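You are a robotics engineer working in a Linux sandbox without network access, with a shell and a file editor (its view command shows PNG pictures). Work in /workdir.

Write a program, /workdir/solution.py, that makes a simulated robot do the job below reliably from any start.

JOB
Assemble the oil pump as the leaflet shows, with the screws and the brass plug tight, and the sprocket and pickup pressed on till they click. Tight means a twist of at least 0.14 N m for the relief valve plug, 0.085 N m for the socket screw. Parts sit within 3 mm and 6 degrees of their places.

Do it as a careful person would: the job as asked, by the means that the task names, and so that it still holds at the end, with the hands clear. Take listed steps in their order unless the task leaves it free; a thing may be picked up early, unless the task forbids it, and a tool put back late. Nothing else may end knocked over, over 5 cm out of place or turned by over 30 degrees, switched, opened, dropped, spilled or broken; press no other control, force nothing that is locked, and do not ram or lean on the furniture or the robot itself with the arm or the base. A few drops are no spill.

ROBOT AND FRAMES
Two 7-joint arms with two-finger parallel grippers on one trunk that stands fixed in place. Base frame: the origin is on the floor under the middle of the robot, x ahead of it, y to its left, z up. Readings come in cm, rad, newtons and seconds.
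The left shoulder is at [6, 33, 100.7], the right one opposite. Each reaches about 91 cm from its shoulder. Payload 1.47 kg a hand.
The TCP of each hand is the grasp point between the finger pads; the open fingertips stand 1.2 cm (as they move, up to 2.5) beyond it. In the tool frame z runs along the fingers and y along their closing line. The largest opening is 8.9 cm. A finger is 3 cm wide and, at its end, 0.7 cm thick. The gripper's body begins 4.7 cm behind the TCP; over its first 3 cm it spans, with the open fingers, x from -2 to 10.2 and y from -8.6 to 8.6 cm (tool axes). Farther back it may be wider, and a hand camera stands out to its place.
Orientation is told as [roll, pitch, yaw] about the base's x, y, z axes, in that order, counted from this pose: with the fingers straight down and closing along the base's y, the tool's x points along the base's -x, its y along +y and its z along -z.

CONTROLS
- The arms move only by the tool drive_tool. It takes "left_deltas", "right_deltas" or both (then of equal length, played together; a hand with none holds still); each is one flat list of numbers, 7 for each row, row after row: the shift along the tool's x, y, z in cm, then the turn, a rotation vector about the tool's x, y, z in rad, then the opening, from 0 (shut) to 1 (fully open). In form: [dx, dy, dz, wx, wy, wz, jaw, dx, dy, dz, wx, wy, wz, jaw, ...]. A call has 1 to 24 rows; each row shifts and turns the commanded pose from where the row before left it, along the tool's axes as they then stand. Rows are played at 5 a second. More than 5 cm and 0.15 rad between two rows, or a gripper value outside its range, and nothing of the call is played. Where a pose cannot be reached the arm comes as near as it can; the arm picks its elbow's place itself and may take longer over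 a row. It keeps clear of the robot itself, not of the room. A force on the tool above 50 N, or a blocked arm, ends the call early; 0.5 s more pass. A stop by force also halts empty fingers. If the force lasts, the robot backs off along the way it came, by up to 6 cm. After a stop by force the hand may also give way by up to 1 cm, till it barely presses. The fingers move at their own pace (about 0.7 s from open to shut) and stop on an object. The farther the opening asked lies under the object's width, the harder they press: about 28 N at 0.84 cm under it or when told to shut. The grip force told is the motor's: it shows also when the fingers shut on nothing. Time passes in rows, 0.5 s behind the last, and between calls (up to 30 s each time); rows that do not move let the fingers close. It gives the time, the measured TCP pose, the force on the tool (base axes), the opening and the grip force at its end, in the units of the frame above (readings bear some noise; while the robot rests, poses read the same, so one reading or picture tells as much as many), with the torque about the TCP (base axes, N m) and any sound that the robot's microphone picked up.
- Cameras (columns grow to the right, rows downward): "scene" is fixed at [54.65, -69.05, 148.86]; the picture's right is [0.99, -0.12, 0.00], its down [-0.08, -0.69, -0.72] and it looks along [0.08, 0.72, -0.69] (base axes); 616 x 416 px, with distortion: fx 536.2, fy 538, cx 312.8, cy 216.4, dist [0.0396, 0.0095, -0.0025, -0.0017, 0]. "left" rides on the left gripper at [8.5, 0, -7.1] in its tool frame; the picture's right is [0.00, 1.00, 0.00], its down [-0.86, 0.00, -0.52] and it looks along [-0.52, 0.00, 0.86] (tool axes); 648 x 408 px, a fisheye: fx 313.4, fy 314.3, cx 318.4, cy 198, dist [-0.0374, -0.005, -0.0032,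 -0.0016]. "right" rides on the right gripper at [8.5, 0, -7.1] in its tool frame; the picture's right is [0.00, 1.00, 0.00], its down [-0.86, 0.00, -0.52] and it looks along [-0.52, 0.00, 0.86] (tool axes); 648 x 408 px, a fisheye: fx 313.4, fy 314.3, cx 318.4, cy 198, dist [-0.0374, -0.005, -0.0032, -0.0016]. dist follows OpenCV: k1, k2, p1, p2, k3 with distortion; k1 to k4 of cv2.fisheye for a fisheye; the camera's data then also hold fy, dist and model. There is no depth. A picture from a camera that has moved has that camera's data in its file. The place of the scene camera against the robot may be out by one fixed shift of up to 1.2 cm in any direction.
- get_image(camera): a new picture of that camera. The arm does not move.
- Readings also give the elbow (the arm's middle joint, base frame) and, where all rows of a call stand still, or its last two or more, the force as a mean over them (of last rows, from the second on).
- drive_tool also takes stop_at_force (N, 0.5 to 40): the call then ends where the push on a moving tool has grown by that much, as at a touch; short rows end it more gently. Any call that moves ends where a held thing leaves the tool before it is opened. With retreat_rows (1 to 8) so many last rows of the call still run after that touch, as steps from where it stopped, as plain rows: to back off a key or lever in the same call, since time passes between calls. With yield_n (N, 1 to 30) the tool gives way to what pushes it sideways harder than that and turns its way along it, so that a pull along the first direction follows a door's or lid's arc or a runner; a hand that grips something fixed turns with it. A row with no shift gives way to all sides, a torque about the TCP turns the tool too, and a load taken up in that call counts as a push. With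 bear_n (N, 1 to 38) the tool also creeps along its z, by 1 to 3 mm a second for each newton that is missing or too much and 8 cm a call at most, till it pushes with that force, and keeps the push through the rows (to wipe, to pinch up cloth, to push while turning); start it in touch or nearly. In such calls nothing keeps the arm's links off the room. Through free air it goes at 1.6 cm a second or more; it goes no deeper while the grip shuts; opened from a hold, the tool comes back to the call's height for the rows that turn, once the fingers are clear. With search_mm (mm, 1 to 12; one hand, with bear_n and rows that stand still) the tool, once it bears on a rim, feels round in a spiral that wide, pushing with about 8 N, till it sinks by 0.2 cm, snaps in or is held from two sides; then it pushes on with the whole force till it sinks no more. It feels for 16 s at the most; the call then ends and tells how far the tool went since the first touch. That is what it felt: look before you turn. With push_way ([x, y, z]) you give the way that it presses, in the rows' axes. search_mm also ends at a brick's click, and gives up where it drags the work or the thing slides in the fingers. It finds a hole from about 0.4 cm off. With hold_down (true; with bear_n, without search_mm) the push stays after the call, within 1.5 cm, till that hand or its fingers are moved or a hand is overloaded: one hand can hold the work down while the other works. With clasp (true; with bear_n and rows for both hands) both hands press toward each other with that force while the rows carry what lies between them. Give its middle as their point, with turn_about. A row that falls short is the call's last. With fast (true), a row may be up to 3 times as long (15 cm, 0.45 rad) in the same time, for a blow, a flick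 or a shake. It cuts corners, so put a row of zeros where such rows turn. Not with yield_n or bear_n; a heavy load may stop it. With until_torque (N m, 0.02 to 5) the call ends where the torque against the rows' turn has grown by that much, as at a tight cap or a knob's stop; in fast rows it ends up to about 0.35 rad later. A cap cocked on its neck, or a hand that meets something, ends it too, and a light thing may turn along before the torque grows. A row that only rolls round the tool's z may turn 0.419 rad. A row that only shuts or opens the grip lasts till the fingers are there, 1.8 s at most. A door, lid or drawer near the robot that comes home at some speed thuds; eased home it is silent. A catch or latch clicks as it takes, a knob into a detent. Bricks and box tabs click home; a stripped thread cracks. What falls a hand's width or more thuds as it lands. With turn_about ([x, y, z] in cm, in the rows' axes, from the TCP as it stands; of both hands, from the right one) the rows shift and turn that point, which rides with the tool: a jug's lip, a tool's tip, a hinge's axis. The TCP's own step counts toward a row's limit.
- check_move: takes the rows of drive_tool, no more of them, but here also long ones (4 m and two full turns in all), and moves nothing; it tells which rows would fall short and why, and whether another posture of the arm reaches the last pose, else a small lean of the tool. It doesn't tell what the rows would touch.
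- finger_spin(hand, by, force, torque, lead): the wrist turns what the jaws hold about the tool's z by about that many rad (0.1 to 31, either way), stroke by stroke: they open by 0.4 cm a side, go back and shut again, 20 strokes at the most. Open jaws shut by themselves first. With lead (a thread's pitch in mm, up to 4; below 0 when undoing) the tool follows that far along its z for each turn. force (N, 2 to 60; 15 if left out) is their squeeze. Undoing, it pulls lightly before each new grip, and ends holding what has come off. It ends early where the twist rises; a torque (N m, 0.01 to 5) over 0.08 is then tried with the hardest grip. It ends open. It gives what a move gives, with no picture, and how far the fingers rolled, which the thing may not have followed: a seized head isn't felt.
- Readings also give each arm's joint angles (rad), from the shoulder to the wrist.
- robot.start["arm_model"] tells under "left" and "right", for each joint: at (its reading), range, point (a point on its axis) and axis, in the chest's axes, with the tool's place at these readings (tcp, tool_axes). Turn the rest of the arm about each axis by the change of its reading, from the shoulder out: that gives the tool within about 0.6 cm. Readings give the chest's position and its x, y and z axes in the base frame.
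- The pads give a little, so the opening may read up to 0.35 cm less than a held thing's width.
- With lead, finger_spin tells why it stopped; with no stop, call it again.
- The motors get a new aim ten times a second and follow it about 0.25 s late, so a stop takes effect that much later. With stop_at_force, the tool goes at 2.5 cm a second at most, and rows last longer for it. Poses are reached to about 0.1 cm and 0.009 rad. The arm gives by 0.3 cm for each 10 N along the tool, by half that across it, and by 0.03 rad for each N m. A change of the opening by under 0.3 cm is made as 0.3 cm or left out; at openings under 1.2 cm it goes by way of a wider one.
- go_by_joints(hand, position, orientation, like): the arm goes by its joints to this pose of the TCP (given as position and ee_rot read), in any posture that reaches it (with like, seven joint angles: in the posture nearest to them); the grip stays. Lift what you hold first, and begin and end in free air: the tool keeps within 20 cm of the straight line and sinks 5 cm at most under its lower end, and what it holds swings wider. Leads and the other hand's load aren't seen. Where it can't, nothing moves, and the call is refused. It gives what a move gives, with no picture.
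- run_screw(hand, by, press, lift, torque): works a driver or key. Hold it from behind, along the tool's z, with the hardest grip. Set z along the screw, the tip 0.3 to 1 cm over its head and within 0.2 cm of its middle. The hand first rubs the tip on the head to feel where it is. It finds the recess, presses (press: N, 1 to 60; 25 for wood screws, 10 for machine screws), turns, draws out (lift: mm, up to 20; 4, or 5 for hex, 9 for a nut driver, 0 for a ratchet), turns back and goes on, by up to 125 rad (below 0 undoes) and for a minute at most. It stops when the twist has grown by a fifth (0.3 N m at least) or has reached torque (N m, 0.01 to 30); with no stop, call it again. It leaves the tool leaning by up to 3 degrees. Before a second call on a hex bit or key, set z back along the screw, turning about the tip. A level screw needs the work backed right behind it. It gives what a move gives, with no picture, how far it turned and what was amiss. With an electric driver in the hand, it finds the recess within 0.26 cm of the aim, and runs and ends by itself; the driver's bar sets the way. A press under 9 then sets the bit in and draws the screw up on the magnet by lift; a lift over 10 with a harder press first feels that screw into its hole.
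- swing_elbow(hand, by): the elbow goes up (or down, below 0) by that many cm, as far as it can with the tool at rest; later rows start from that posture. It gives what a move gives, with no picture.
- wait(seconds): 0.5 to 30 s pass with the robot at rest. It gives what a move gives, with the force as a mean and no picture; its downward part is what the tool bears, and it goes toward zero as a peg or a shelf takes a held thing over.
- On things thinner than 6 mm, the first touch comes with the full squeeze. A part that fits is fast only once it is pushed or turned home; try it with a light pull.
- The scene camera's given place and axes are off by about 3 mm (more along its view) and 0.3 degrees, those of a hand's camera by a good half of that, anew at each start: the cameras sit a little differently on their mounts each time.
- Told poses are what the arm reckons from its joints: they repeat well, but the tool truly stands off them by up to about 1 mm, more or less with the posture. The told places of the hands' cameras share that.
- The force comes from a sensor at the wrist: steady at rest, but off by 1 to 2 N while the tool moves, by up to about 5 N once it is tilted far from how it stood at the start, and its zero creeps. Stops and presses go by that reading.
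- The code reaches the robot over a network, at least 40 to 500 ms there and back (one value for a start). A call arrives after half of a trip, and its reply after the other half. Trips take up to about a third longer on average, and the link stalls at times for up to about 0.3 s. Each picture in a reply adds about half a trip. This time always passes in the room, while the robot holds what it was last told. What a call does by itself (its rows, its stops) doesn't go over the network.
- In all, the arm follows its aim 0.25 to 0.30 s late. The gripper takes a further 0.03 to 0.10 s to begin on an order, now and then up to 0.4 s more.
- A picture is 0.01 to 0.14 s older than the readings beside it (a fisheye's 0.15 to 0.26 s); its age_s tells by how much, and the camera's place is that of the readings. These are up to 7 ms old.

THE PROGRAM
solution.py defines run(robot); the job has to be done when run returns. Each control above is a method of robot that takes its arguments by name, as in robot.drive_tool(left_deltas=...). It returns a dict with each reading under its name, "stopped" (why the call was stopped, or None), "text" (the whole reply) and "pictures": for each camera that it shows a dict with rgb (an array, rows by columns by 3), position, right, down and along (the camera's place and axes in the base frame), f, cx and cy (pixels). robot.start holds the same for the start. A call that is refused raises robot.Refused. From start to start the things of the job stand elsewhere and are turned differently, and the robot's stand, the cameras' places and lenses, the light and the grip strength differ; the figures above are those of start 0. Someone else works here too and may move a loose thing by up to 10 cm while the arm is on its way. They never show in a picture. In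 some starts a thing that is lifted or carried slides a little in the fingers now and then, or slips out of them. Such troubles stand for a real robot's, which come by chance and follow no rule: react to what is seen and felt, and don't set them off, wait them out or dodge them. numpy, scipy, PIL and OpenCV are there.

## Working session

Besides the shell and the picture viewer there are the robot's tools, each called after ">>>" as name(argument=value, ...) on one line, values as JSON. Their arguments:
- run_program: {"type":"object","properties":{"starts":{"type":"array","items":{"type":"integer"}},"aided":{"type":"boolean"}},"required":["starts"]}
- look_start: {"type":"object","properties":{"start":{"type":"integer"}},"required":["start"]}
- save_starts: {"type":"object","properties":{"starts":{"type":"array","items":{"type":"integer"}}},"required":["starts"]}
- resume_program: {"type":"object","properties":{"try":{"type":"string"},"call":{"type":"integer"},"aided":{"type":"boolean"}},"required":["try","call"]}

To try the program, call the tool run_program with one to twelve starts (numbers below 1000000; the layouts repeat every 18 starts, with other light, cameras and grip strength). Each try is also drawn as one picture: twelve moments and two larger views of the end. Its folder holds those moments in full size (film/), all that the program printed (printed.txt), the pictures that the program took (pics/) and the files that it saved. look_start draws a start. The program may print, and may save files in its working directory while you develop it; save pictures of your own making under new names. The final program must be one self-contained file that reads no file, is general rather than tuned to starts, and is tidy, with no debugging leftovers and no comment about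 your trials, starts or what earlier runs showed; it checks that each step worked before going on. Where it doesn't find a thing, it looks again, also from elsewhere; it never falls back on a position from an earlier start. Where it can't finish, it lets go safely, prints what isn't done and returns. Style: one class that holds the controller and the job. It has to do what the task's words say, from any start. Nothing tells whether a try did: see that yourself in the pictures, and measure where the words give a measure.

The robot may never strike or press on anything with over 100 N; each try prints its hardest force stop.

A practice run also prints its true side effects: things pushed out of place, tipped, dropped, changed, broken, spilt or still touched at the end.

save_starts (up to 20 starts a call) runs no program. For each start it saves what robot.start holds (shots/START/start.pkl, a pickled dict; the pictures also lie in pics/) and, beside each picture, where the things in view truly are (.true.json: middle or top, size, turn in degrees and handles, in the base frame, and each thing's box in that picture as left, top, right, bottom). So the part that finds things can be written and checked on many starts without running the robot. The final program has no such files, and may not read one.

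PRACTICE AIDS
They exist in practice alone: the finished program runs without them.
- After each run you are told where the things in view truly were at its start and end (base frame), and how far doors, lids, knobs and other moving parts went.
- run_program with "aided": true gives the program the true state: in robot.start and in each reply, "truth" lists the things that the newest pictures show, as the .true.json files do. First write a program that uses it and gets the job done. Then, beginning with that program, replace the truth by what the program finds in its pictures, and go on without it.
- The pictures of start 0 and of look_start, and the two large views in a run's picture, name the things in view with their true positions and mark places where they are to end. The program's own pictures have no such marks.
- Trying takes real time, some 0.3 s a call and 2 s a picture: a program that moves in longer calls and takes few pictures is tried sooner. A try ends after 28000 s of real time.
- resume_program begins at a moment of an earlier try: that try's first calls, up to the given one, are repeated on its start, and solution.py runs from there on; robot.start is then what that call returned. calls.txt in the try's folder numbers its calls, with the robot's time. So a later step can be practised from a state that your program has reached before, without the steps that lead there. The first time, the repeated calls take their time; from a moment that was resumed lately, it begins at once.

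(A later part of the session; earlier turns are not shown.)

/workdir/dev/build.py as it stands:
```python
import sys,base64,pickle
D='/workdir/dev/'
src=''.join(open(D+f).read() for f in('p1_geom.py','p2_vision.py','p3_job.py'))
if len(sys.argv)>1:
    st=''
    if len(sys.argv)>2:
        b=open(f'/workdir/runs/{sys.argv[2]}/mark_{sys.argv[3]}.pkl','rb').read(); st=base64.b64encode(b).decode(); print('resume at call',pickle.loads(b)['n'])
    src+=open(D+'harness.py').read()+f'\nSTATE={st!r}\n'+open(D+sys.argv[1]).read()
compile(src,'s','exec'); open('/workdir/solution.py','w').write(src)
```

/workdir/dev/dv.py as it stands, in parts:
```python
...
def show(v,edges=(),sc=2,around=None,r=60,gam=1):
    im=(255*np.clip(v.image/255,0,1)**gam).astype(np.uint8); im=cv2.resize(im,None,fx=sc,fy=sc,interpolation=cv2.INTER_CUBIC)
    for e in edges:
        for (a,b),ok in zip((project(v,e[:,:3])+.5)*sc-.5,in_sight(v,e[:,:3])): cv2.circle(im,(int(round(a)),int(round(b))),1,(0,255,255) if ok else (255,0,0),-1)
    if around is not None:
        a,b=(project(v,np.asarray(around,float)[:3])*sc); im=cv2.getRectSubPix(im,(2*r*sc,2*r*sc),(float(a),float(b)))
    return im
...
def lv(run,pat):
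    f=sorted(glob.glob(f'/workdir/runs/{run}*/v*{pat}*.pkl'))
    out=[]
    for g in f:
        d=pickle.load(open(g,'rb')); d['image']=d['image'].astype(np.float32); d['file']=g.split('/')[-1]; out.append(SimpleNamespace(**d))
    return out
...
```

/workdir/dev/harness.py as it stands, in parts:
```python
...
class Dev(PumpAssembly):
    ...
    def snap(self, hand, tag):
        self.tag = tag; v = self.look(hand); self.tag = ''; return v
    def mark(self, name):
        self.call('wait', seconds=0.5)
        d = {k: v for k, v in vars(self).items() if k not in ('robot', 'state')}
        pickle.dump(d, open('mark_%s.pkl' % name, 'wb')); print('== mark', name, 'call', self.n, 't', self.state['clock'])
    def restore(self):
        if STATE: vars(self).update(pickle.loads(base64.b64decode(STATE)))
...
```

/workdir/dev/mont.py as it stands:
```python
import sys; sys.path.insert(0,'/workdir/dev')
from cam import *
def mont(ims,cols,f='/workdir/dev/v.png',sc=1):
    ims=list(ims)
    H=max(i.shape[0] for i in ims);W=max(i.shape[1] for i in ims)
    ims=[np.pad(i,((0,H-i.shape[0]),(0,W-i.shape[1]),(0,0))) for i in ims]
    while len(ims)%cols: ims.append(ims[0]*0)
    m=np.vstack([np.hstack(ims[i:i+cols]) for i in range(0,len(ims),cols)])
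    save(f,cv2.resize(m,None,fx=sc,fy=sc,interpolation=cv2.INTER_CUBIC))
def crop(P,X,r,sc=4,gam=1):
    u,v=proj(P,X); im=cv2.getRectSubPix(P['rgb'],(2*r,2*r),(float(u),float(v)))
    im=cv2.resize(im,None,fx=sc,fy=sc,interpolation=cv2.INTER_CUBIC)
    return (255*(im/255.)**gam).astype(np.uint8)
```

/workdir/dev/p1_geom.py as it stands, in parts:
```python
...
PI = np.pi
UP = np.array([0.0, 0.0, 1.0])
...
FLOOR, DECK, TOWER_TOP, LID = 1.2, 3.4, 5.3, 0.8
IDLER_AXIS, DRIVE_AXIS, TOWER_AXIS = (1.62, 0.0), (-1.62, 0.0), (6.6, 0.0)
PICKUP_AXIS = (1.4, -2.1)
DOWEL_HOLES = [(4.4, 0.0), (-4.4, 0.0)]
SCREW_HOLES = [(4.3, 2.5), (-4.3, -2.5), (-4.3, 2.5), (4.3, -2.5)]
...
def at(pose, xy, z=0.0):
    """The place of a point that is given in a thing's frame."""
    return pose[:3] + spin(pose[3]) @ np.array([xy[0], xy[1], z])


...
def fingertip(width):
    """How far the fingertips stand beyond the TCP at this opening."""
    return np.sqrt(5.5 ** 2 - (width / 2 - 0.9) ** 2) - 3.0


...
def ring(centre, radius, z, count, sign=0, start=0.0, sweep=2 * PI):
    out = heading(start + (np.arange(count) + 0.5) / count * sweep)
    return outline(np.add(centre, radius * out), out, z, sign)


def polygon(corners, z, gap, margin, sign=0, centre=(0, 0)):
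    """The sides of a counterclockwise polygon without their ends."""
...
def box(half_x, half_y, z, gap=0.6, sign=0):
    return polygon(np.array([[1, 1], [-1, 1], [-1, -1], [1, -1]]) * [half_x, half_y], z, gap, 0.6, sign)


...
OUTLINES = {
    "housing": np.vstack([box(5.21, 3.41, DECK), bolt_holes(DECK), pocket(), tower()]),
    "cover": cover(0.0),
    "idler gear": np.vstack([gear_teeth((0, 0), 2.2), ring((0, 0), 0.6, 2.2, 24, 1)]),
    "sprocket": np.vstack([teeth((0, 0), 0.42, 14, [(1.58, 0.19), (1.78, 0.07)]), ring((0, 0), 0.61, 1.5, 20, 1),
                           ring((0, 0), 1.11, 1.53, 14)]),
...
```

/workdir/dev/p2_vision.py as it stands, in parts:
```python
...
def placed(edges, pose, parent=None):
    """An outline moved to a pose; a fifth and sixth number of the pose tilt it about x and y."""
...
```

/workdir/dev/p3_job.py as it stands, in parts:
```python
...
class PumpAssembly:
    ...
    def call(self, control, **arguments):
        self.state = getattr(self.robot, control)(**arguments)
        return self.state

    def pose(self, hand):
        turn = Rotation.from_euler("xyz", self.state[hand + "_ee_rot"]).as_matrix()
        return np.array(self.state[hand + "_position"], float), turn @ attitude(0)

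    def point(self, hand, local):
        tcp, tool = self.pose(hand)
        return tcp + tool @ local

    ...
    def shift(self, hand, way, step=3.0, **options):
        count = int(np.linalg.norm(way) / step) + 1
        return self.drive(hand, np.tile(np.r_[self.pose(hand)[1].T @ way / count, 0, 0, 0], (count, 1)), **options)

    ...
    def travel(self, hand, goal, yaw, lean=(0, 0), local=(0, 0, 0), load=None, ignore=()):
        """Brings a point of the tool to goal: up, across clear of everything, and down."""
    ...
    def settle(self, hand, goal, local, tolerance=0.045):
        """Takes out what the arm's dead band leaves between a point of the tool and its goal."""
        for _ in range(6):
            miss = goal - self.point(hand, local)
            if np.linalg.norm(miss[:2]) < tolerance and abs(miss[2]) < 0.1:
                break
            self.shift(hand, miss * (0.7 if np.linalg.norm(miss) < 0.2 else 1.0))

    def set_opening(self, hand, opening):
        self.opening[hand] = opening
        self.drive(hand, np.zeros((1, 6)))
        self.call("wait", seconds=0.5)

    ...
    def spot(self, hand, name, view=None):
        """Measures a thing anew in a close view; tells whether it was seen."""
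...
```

View /workdir/dev/v.png

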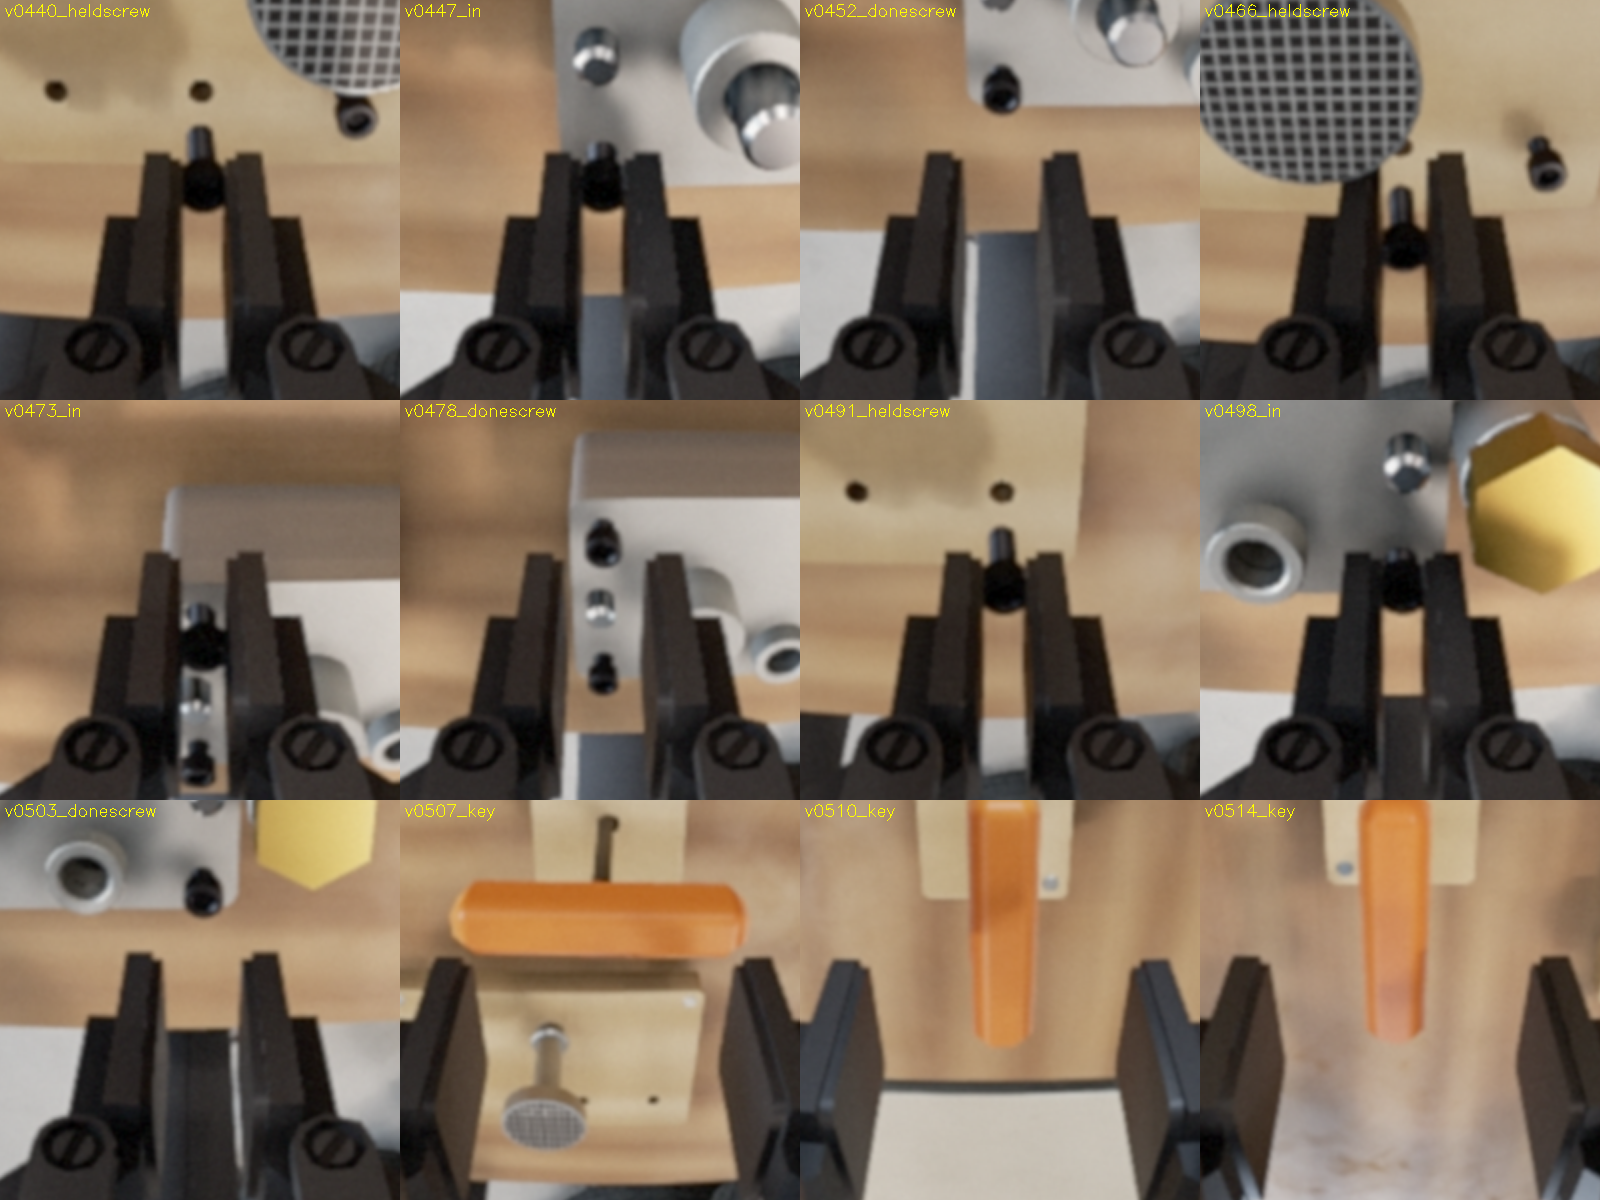

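```bash
cd /workdir/dev && sed -i 's/^PICKUP_AXIS = (1.4, -2.1)/PICKUP_AXIS = (1.42, -2.1)/' p1_geom.py && cat > t.py <<'E'
from dv import *
vs=lv('018','_key')
def bar(hx,hy,z):
    return np.vstack([box(hx+5,hy,z,.4)[:0],polygon(np.array([[1,1],[-1,1],[-1,-1],[1,-1]])*[hx,hy],z,0.3,0.3)])
mont([show(v,[placed(bar(.8,3.6,10.55),np.array([75.55,-26.3,74,0])),placed(OUTLINES['key block'],np.array([75.52,-26.48,74,0]))],3,[75.5,-26.5,82],110) for v in vs],3)
E
python3 t.py
cat > e6.py <<'E'
def run(robot):
    j=Dev(robot)
    j.restore()
    h='right'; K=j.where['key block']; l=np.array([0,0,fingertip(1.6)])
    yaw=-PI/2
    j.travel(h,at(K,(0,0.2),12),yaw,local=l); j.set_opening(h,3)
    j.shift(h,at(K,(0,0.2),8.6)-j.point(h,l),0.5,stop_at_force=8); j.snap(h,'open')
    tcp,T=j.pose(h); tip=(at(K,(0,-0.05),0.5)-tcp)@T; print(tip)
    j.set_opening(h,0); j.show(h,'grip'); j.snap(h,'grip'); j.shift(h,4.2*UP,0.5); j.show(h,'lift'); j.snap(h,'lift'); j.mark('key')
    j.travel(h,at(j.where['housing'],(0,6),8.5),-PI,local=tip,load=tip[None],ignore=['key']); j.tag='keyover'; j.spot(h,'housing')
    j.travel(h,at(j.where['housing'],SCREW_HOLES[0],DECK+LID+1.2+0.6),-PI,local=tip,load=tip[None],ignore=['key']); j.tag='keyover'; j.spot(h,'housing')
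    j.settle(h,at(j.where['housing'],SCREW_HOLES[0],DECK+LID+1.2+0.6),tip,0.08); j.mark('overscrew')
    for k in range(3):
        r=j.call('run_screw',hand=h,by=60,press=10,lift=5,torque=0.14); print(r['text'][:300] if k==0 else '', r['right_ee_rot'],j.point(h,tip)-at(j.where['housing'],SCREW_HOLES[0],DECK+LID)); j.show(h); j.snap(h,'ran')
        if r['stopped']: break
    j.mark('ran')
E
python3 build.py e6.py 018_start4 overkey
```

```text
resume at call 515
```

View /workdir/dev/v.png

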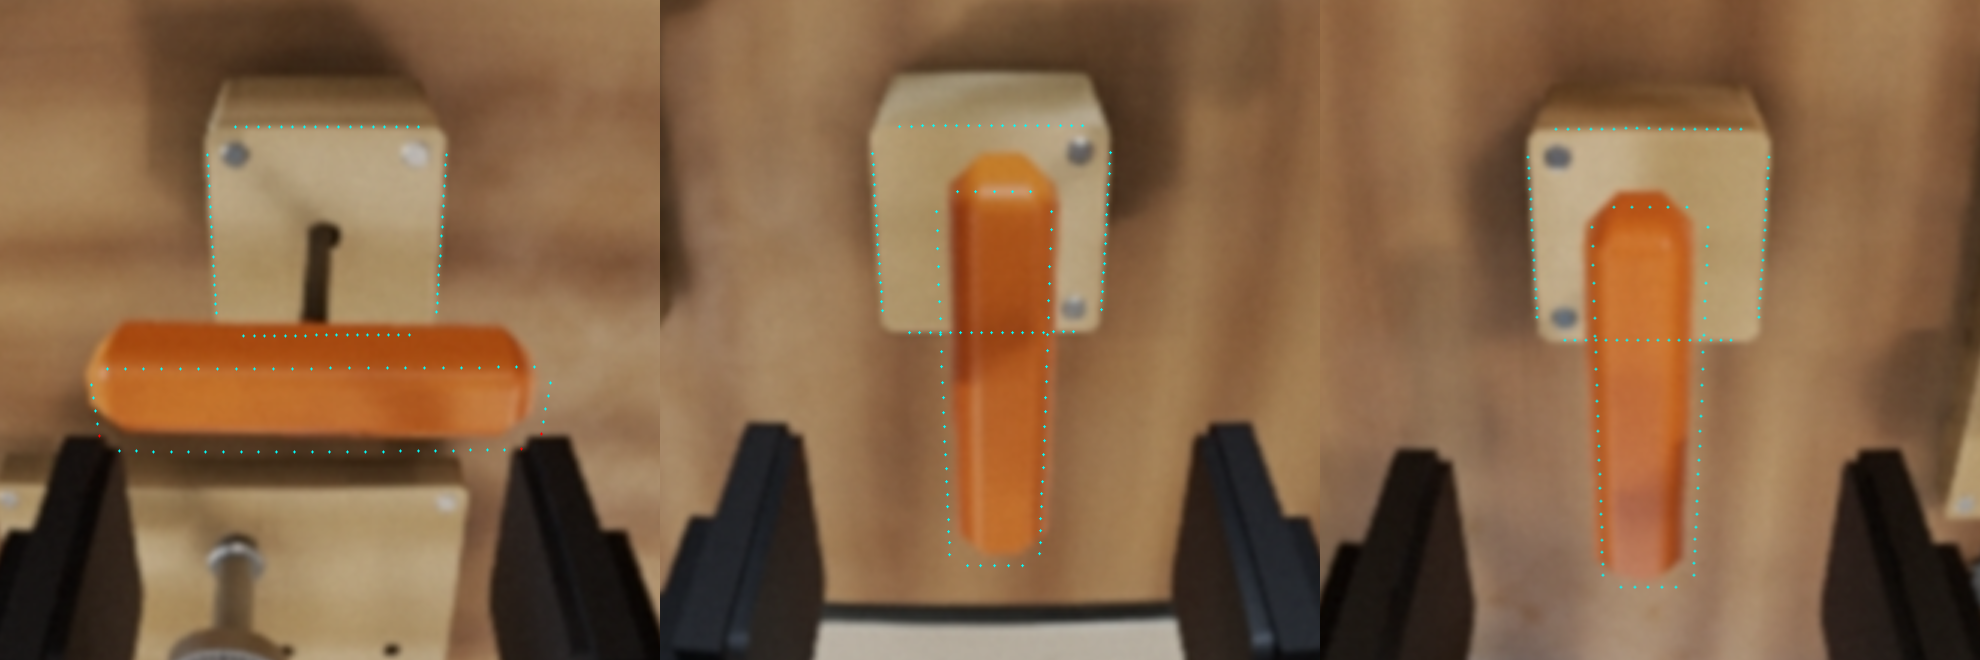

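>>> resume_program(try="018_start4", call=515)

```text
start 4: the program ran to its end; ended at 873 s after 26 calls; force stops 0; side effects: op key is still touched; picture: runs/019_start4/film.png
truly, at the start (base frame, cm): pump housing middle [74.3, -2.7, 76.7], turned -114.0 degrees; dowel pin middle [59.0, 23.0, 75.9], turned -90.0 degrees; dowel pin middle [59.0, 19.0, 75.9], turned -90.0 degrees; idler spindle middle [59.0, 14.5, 76.2], turned -90.0 degrees; idler gear middle [64.7, 5.0, 75.1], turned -96.0 degrees; drive gear middle [64.0, 14.5, 78.2], turned -90.0 degrees; relief plunger middle [64.0, 22.9, 75.6], turned -84.0 degrees; relief spring middle [64.0, 19.0, 75.8], turned -90.0 degrees; pump cover middle [77.3, 24.7, 75.3], turned -75.0 degrees; socket screw middle [58.9, -18.1, 75.8], turned -90.0 degrees; socket screw middle [58.9, -21.7, 75.8], turned -90.0 degrees; socket screw middle [58.9, -25.3, 75.8], turned -90.0 degrees; socket screw middle [58.9, -28.9, 75.8], turned -90.0 degrees; relief valve plug middle [63.9, -18.7, 75.8], turned -90.0 degrees; drive sprocket middle [64.3, -3.2, 74.8], turned -121.0 degrees; oil pickup middle [63.9, -23.9, 77.9], turned -90.0 degrees
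truly, at the end (base frame, cm): pump housing middle [60.0, -2.3, 76.7], turned -91.0 degrees; dowel pin middle [60.1, 3.5, 78.0], turned -88.0 degrees; dowel pin middle [59.9, -5.3, 77.9], turned -82.0 degrees; idler gear middle [60.0, -2.5, 76.3], turned 126.0 degrees; drive gear middle [60.0, 0.7, 77.9], turned -73.0 degrees; pump cover middle [60.0, -0.9, 78.7], turned -91.0 degrees; socket screw middle [62.4, -5.3, 78.3], turned -94.0 degrees; socket screw middle [57.6, 3.5, 78.3], turned -91.0 degrees; socket screw middle [62.6, 3.3, 78.3], turned -87.0 degrees; socket screw middle [57.4, -5.2, 78.3], turned -90.0 degrees; relief valve plug middle [59.9, -7.5, 79.7], turned -150.0 degrees; drive sprocket middle [62.5, -12.4, 74.8], turned -121.0 degrees; oil pickup middle [63.9, -23.9, 77.9], turned -90.0 degrees; t-handle hex key middle [62.8, -5.7, 83.4], turned -2.0 degrees; yellow scrap tray middle [72.5, 45.5, 75.5], turned -90.0 degrees; pump leaflet middle [101.6, 4.1, 87.3], turned -100.0 degrees
[-0.255 -0.047 10.597]
   grip z 85.18 w 1.6 F [0.1, 0.3, 0.2] T [-0.04, 0.05, 0.0]
   lift z 89.44 w 1.6 F [0.5, 0.1, -0.4] T [-0.02, 0.09, 0.0]
== mark key call 530 t 799.2
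spot housing 1.0 [59.994 -0.817 74.045  4.692] 0.52
spot housing 11.0 [59.996 -0.82  74.051  1.551] 0.5
spot housing 1.0 [59.952 -0.813 74.009  4.692] 0.55
spot housing 11.0 [59.954 -0.813 74.009  4.693] 0.55
== mark overscrew call 537 t 808.0
   [538 871s] run_screw the bit has found no recess {'turned': 0.0}
clock: 870.7
left_position: [47.88, 29.93, 96.06]
left_ee_rot: [-0.002, 0.002, 3.14]
left_contact_force: [-1.1, -0.3, 0.5]
left_mean force: [-0.63, -0.44, 0.27]
left_wrist_torque: [0.07, -0.14, 0.01]
left_grip_width: 3.23
left_gripper_force: 0.0
left_joint angles: [0.244, -0.159, -0.162, 2.231, -0.0 [-0.011, -0.005, -0.04] [ 0.723 -0.505  0.027]
    z 88.83 w 1.6 F [0.5, 0.2, -0.2] T [-0.05, 0.06, 0.0]
== mark ran call 541 t 872.9
```

```bash
cd /workdir/dev && cat > t.py <<'E'
from dv import *
vs=lv('019','')
def im(v):
    tip=v.tcp+v.tool@np.array([-0.255,-0.047,10.597]); e=[placed(ring((0,0),.25,0,6),np.r_[tip,0])]
    a=show(v,e,5,v.tcp+v.tool@np.array([0,0,8]),50,0.7); cv2.putText(a,v.file[:-4],(4,16),0,0.55,(255,255,0),1); return a
mont([im(v) for v in vs],3)
E
python3 t.py
```

```text
(no output)
```

View /workdir/dev/v.png

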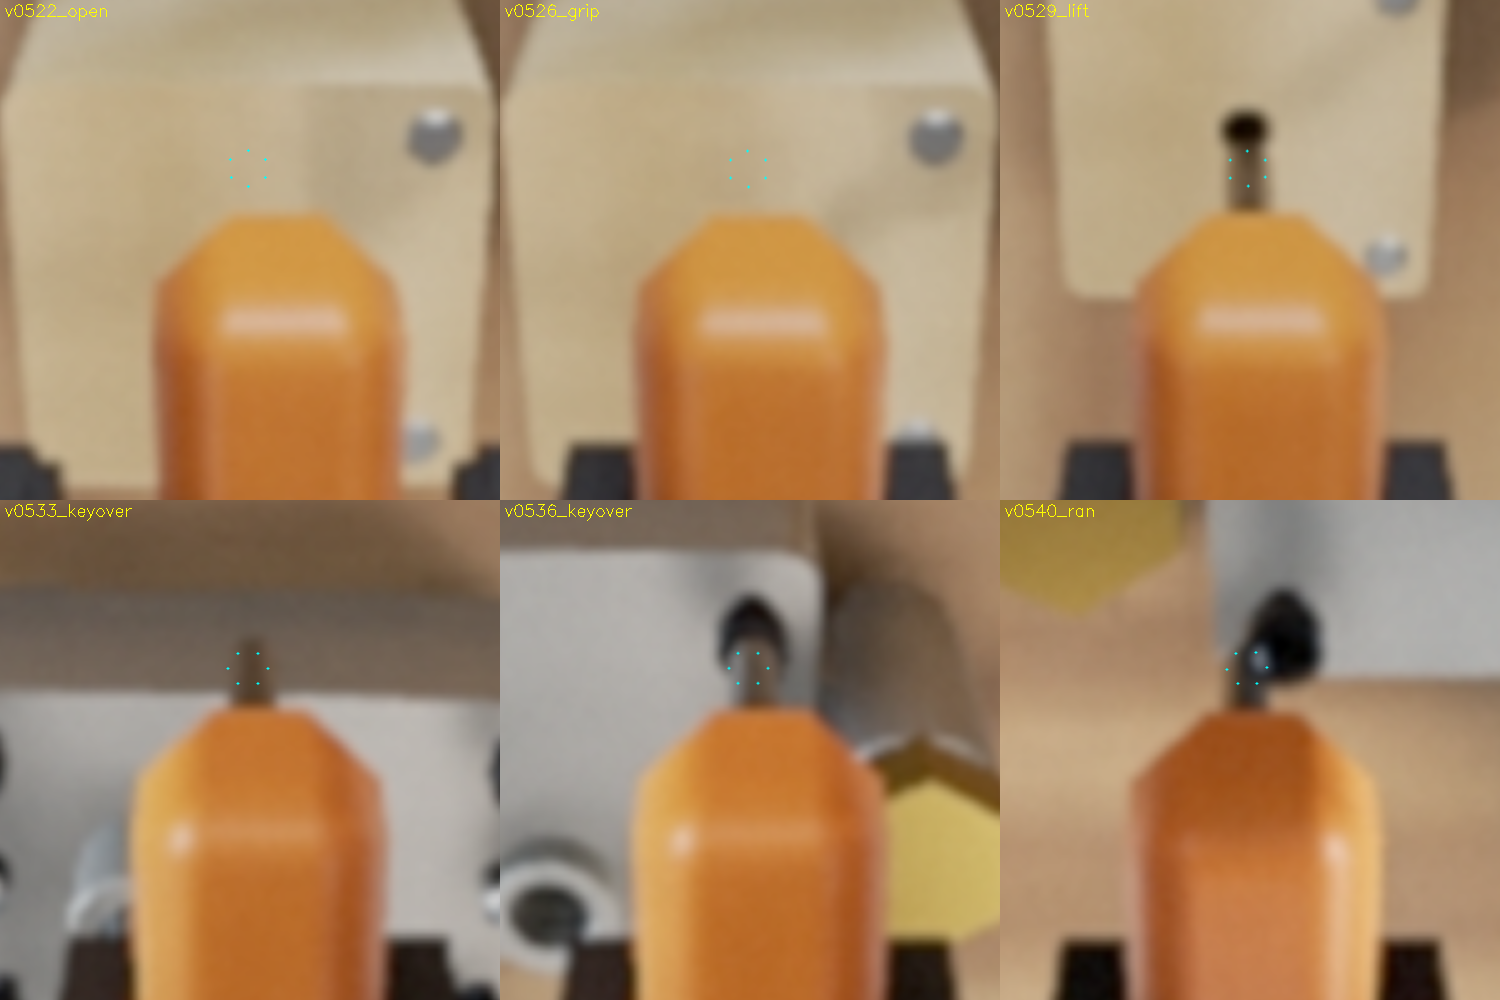

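```bash
cd /workdir/dev && ls -la && wc -l *.py && cat p1_geom.py
```

```text
total 6416
drwxr-xr-x 2 agent agent    4096 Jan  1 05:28 .
drwxr-xr-x 7 agent agent    4096 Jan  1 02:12 ..
-rw-r--r-- 1 agent agent    2508 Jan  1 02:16 base.py
-rw-r--r-- 1 agent agent     491 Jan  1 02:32 build.py
-rw-r--r-- 1 agent agent    1028 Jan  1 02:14 cam.py
-rw-r--r-- 1 agent agent    2292 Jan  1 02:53 dv.py
-rw-r--r-- 1 agent agent    1895 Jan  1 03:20 e1.py
-rw-r--r-- 1 agent agent     176 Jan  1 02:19 e10.npy
-rw-r--r-- 1 agent agent    1071 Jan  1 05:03 e2.py
-rw-r--r-- 1 agent agent    1461 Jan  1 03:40 e3.py
-rw-r--r-- 1 agent agent    2126 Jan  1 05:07 e4.py
-rw-r--r-- 1 agent agent     680 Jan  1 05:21 e5.py
-rw-r--r-- 1 agent agent    1159 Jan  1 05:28 e6.py
-rw-r--r-- 1 agent agent    1830 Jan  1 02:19 f1.py
-rw-r--r-- 1 agent agent    1078 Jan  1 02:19 f2.py
-rw-r--r-- 1 agent agent     518 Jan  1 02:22 f3.py
-rw-r--r-- 1 agent agent    2599 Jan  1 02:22 f4.py
-rw-r--r-- 1 agent agent    3861 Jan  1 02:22 fit.py
-rw-r--r-- 1 agent agent    2259 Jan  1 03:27 harness.py
-rw-r--r-- 1 agent agent 1882234 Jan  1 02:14 l0.png
-rw-r--r-- 1 agent agent 1839689 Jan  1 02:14 l6.png
-rw-r--r-- 1 agent agent  833741 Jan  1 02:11 m0.jpg
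-rw-r--r-- 1 agent agent  814126 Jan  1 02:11 m1.jpg
-rw-r--r-- 1 agent agent     692 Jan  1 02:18 mont.py
-rw-r--r-- 1 agent agent    7300 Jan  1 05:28 p1_geom.py
-rw-r--r-- 1 agent agent    7424 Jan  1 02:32 p2_vision.py
-rw-r--r-- 1 agent agent   24633 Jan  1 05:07 p3_job.py
-rw-r--r-- 1 agent agent     294 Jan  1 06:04 t.py
-rw-r--r-- 1 agent agent     772 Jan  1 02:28 t1.py
-rw-r--r-- 1 agent agent    1532 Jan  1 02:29 t2.py
-rw-r--r-- 1 agent agent     835 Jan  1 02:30 t3.py
-rw-r--r-- 1 agent agent     873 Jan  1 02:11 tab.py
-rw-r--r-- 1 agent agent 1034586 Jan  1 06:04 v.png
-rw-r--r-- 1 agent agent     352 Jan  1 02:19 x1.npy
   41 base.py
    9 build.py
   18 cam.py
   35 dv.py
   30 e1.py
   19 e2.py
   24 e3.py
   34 e4.py
   15 e5.py
   16 e6.py
   29 f1.py
   13 f2.py
    6 f3.py
   35 f4.py
   69 fit.py
   34 harness.py
   13 mont.py
  170 p1_geom.py
  143 p2_vision.py
  452 p3_job.py
    6 t.py
   17 t1.py
   17 t2.py
   11 t3.py
   10 tab.py
 1266 total
"""Assembles the gear oil pump of the leaflet with two arms and their hand cameras.

Lengths are in cm, angles in rad, forces in N. Each thing has a frame on its vertical axis;
a pose is (x, y, z, yaw) of that frame.
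"""
from types import SimpleNamespace

import cv2
import numpy as np
from scipy.optimize import least_squares
from scipy.spatial.transform import Rotation

PI = np.pi
UP = np.array([0.0, 0.0, 1.0])

# The robot.
SIDE = {"left": 1, "right": -1}
FULL_OPEN = 8.89
MAX_STRETCH = 63.3
REST_JOINTS = [0.28, -0.28, -0.13, 2.23, -0.04, 1.19, 0.16]
BENCH_GUESS = 74.0

# The pump, in the housing's frame: x points at the relief valve tower, z counts from the bench.
FLOOR, DECK, TOWER_TOP, LID = 1.2, 3.4, 5.3, 0.8
IDLER_AXIS, DRIVE_AXIS, TOWER_AXIS = (1.62, 0.0), (-1.62, 0.0), (6.6, 0.0)
PICKUP_AXIS = (1.42, -2.1)
DOWEL_HOLES = [(4.4, 0.0), (-4.4, 0.0)]
SCREW_HOLES = [(4.3, 2.5), (-4.3, -2.5), (-4.3, 2.5), (4.3, -2.5)]
TOOTH_PITCH = 2 * PI / 10

# The racks, each in its own frame.
RACK_TOP, RACK_FLOOR, BLOCK_TOP = 1.5, 0.7, 4.0
PIN_RACK = {"spindle": [(-2.6, -4.0)], "dowel": [(-2.6, 0.5), (-2.6, 4.5)], "drive gear": [(2.4, -4.0)],
            "spring": [(2.4, 0.5)], "plunger": [(2.4, 4.5)]}
SCREW_RACK = {"screw": [(-2.6, 5.4), (-2.6, 1.8), (-2.6, -1.8), (-2.6, -5.4)], "plug": [(2.4, 4.8)],
              "pickup": [(2.4, -0.4)]}


def unit(v):
    return v / np.linalg.norm(v, axis=-1, keepdims=True)


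def wrap(angle, period=2 * PI):
    return (angle + period / 2) % period - period / 2


def heading(angle):
    return np.stack([np.cos(angle), np.sin(angle)], -1)


def spin(yaw):
    c, s = np.cos(yaw), np.sin(yaw)
    return np.array([[c, -s, 0], [s, c, 0], [0, 0, 1]])


def at(pose, xy, z=0.0):
    """The place of a point that is given in a thing's frame."""
    return pose[:3] + spin(pose[3]) @ np.array([xy[0], xy[1], z])


def attitude(yaw, lean=(0, 0)):
    """The axes of a tool that points down, turned by yaw and then leant towards the vector lean."""
    return Rotation.from_rotvec([lean[1], -lean[0], 0]).as_matrix() @ spin(yaw) @ np.diag([-1.0, 1.0, -1.0])


def fingertip(width):
    """How far the fingertips stand beyond the TCP at this opening."""
    return np.sqrt(5.5 ** 2 - (width / 2 - 0.9) ** 2) - 3.0


# An outline is an array of edge points. Each row holds the place, the edge's direction, its
# outward normal, and the sign of the change in brightness along that normal (0: any change).

def outline(xy, normals, z, sign):
    n = len(xy)
    normals = np.c_[normals, np.zeros(n)]
    return np.c_[xy, np.full(n, z), np.cross(UP, normals), normals, np.full(n, sign)]


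def ring(centre, radius, z, count, sign=0, start=0.0, sweep=2 * PI):
    out = heading(start + (np.arange(count) + 0.5) / count * sweep)
    return outline(np.add(centre, radius * out), out, z, sign)


def polygon(corners, z, gap, margin, sign=0, centre=(0, 0)):
    """The sides of a counterclockwise polygon without their ends."""
    sides = []
    for a, b in zip(corners, np.roll(corners, -1, 0)):
        length, way = np.linalg.norm(b - a), unit(b - a)
        steps = np.linspace(margin, length - margin, max(2, round(length / gap)))
        sides.append(outline(centre + a + steps[:, None] * way, np.tile([way[1], -way[0]], (len(steps), 1)), z, sign))
    return np.vstack(sides)


def box(half_x, half_y, z, gap=0.6, sign=0):
    return polygon(np.array([[1, 1], [-1, 1], [-1, -1], [1, -1]]) * [half_x, half_y], z, gap, 0.6, sign)


def hexagon(centre, z):
    return polygon(1.386 * heading(np.arange(6) * PI / 3), z, 0.25, 0.2, centre=centre)


def teeth(centre, z, count, flank):
    """Both flanks of each tooth; flank lists (radius, half thickness) from the root outwards."""
    flank = np.array(flank)
    middle, way = (flank[1:] + flank[:-1]) / 2, unit(flank[1:] - flank[:-1])
    edges = []
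    for k in range(count):
        turn = spin(2 * PI * k / count)[:2, :2]
        for mirror in ([1, 1], [1, -1]):
            edges.append(outline(centre + middle * mirror @ turn.T, way[:, ::-1] * [-1, 1] * mirror @ turn.T, z, 0))
    return np.vstack(edges)


def gear_teeth(centre, z):
    return teeth(centre, z, 10, [(1.3, 0.22), (1.48, 0.245), (1.66, 0.22), (1.84, 0.13)])


def bolt_holes(z):
    return np.vstack([ring(c, 0.295, z, 10, 1) for c in SCREW_HOLES] + [ring(c, 0.39, z, 12, 1) for c in DOWEL_HOLES])


def pocket():
    return np.vstack([ring(IDLER_AXIS, 1.947, DECK, 12, 1, -PI / 2, PI), ring(DRIVE_AXIS, 1.947, DECK, 12, 1, PI / 2, PI)])


def tower():
    return np.vstack([ring(TOWER_AXIS, 0.62, TOWER_TOP, 14, 1), ring(TOWER_AXIS, 1.29, TOWER_TOP, 16)])


def cover(z):
    return np.vstack([box(5.21, 3.41, z + LID), bolt_holes(z + LID), ring(DRIVE_AXIS, 0.6, z + 2.63, 14, 1),
                      ring(PICKUP_AXIS, 0.6, z + 1.53, 14, 1)])


OUTLINES = {
    "housing": np.vstack([box(5.21, 3.41, DECK), bolt_holes(DECK), pocket(), tower()]),
    "cover": cover(0.0),
    "idler gear": np.vstack([gear_teeth((0, 0), 2.2), ring((0, 0), 0.6, 2.2, 24, 1)]),
    "sprocket": np.vstack([teeth((0, 0), 0.42, 14, [(1.58, 0.19), (1.78, 0.07)]), ring((0, 0), 0.61, 1.5, 20, 1),
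                           ring((0, 0), 1.11, 1.53, 14)]),
    "pin rack": box(4.8, 6.8, RACK_TOP, 0.4),
    "screw rack": box(4.8, 7.3, RACK_TOP, 0.4),
    "key block": box(2.5, 2.5, BLOCK_TOP, 0.3),
}

# What stands in the racks at the start tells them from each other and shows which way they face.
CONTENTS = {
    "pin rack": np.vstack([ring(PIN_RACK["drive gear"][0], 1.75, 3.9, 20), ring(PIN_RACK["spring"][0], 0.58, 2.6, 16, 1),
                           ring(PIN_RACK["plunger"][0], 0.58, 2.3, 16, 1), ring(PIN_RACK["spindle"][0], 0.58, 3.6, 10)]
                          + [ring(c, 0.4, 3.0, 8) for c in PIN_RACK["dowel"]]),
    "screw rack": np.vstack([ring(c, 0.5, 2.8, 12, 1) for c in SCREW_RACK["screw"]]
                            + [hexagon(SCREW_RACK["plug"][0], 2.8), ring(SCREW_RACK["pickup"][0], 1.66, 7.05, 24)]),
    "key block": box(0.8, 3.55, 10.3, 0.3),
}
SYMMETRY = {"idler gear": TOOTH_PITCH, "sprocket": 2 * PI / 14, "key block": PI}

# Steps of (radius, height) of the parts that stand in the racks, and of the fitted ones on the housing.
PROFILES = {"spindle": [(0.6, 3.0)], "dowel": [(0.4, 2.4)], "drive gear": [(1.92, 3.2), (0.6, 7.0)], "spring": [(0.6, 2.2)],
            "plunger": [(0.6, 1.8)], "screw": [(0.5, 2.2)], "plug": [(1.39, 2.1)], "pickup": [(1.7, 6.4)]}
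FITTED_BLOCKS = {"drive gear": [(DRIVE_AXIS, (0, 0), 0.6, 7.3)],
                 "dowel": [(hole, (0, 0), 0.4, DECK + 1.5) for hole in DOWEL_HOLES],
                 "spring": [(TOWER_AXIS, (0, 0), 0.6, TOWER_TOP + 1.0)], "plug": [(TOWER_AXIS, (0, 0), 1.39, TOWER_TOP + 1.3)],
                 "cover": [((0, 0), (4.7, 2.9), 0.5, DECK + LID), (DRIVE_AXIS, (0, 0), 1.1, DECK + 2.7),
                           (PICKUP_AXIS, (0, 0), 1.0, DECK + 1.6)],
                 "screw": [(hole, (0, 0), 0.5, DECK + 2.3) for hole in SCREW_HOLES],
                 "sprocket": [(DRIVE_AXIS, (0, 0), 1.85, 7.9)], "pickup": [(PICKUP_AXIS, (0, 0), 1.7, 11.0)]}

# Where a loose part is gripped: the axis, the fingertips' height over the bench, and the width there.
LOOSE_GRIPS = {"idler gear": ((0, 0), 1.3, 3.7), "sprocket": ((0, 0), 0.6, 2.3), "cover": (DRIVE_AXIS, 1.05, 2.2)}
```

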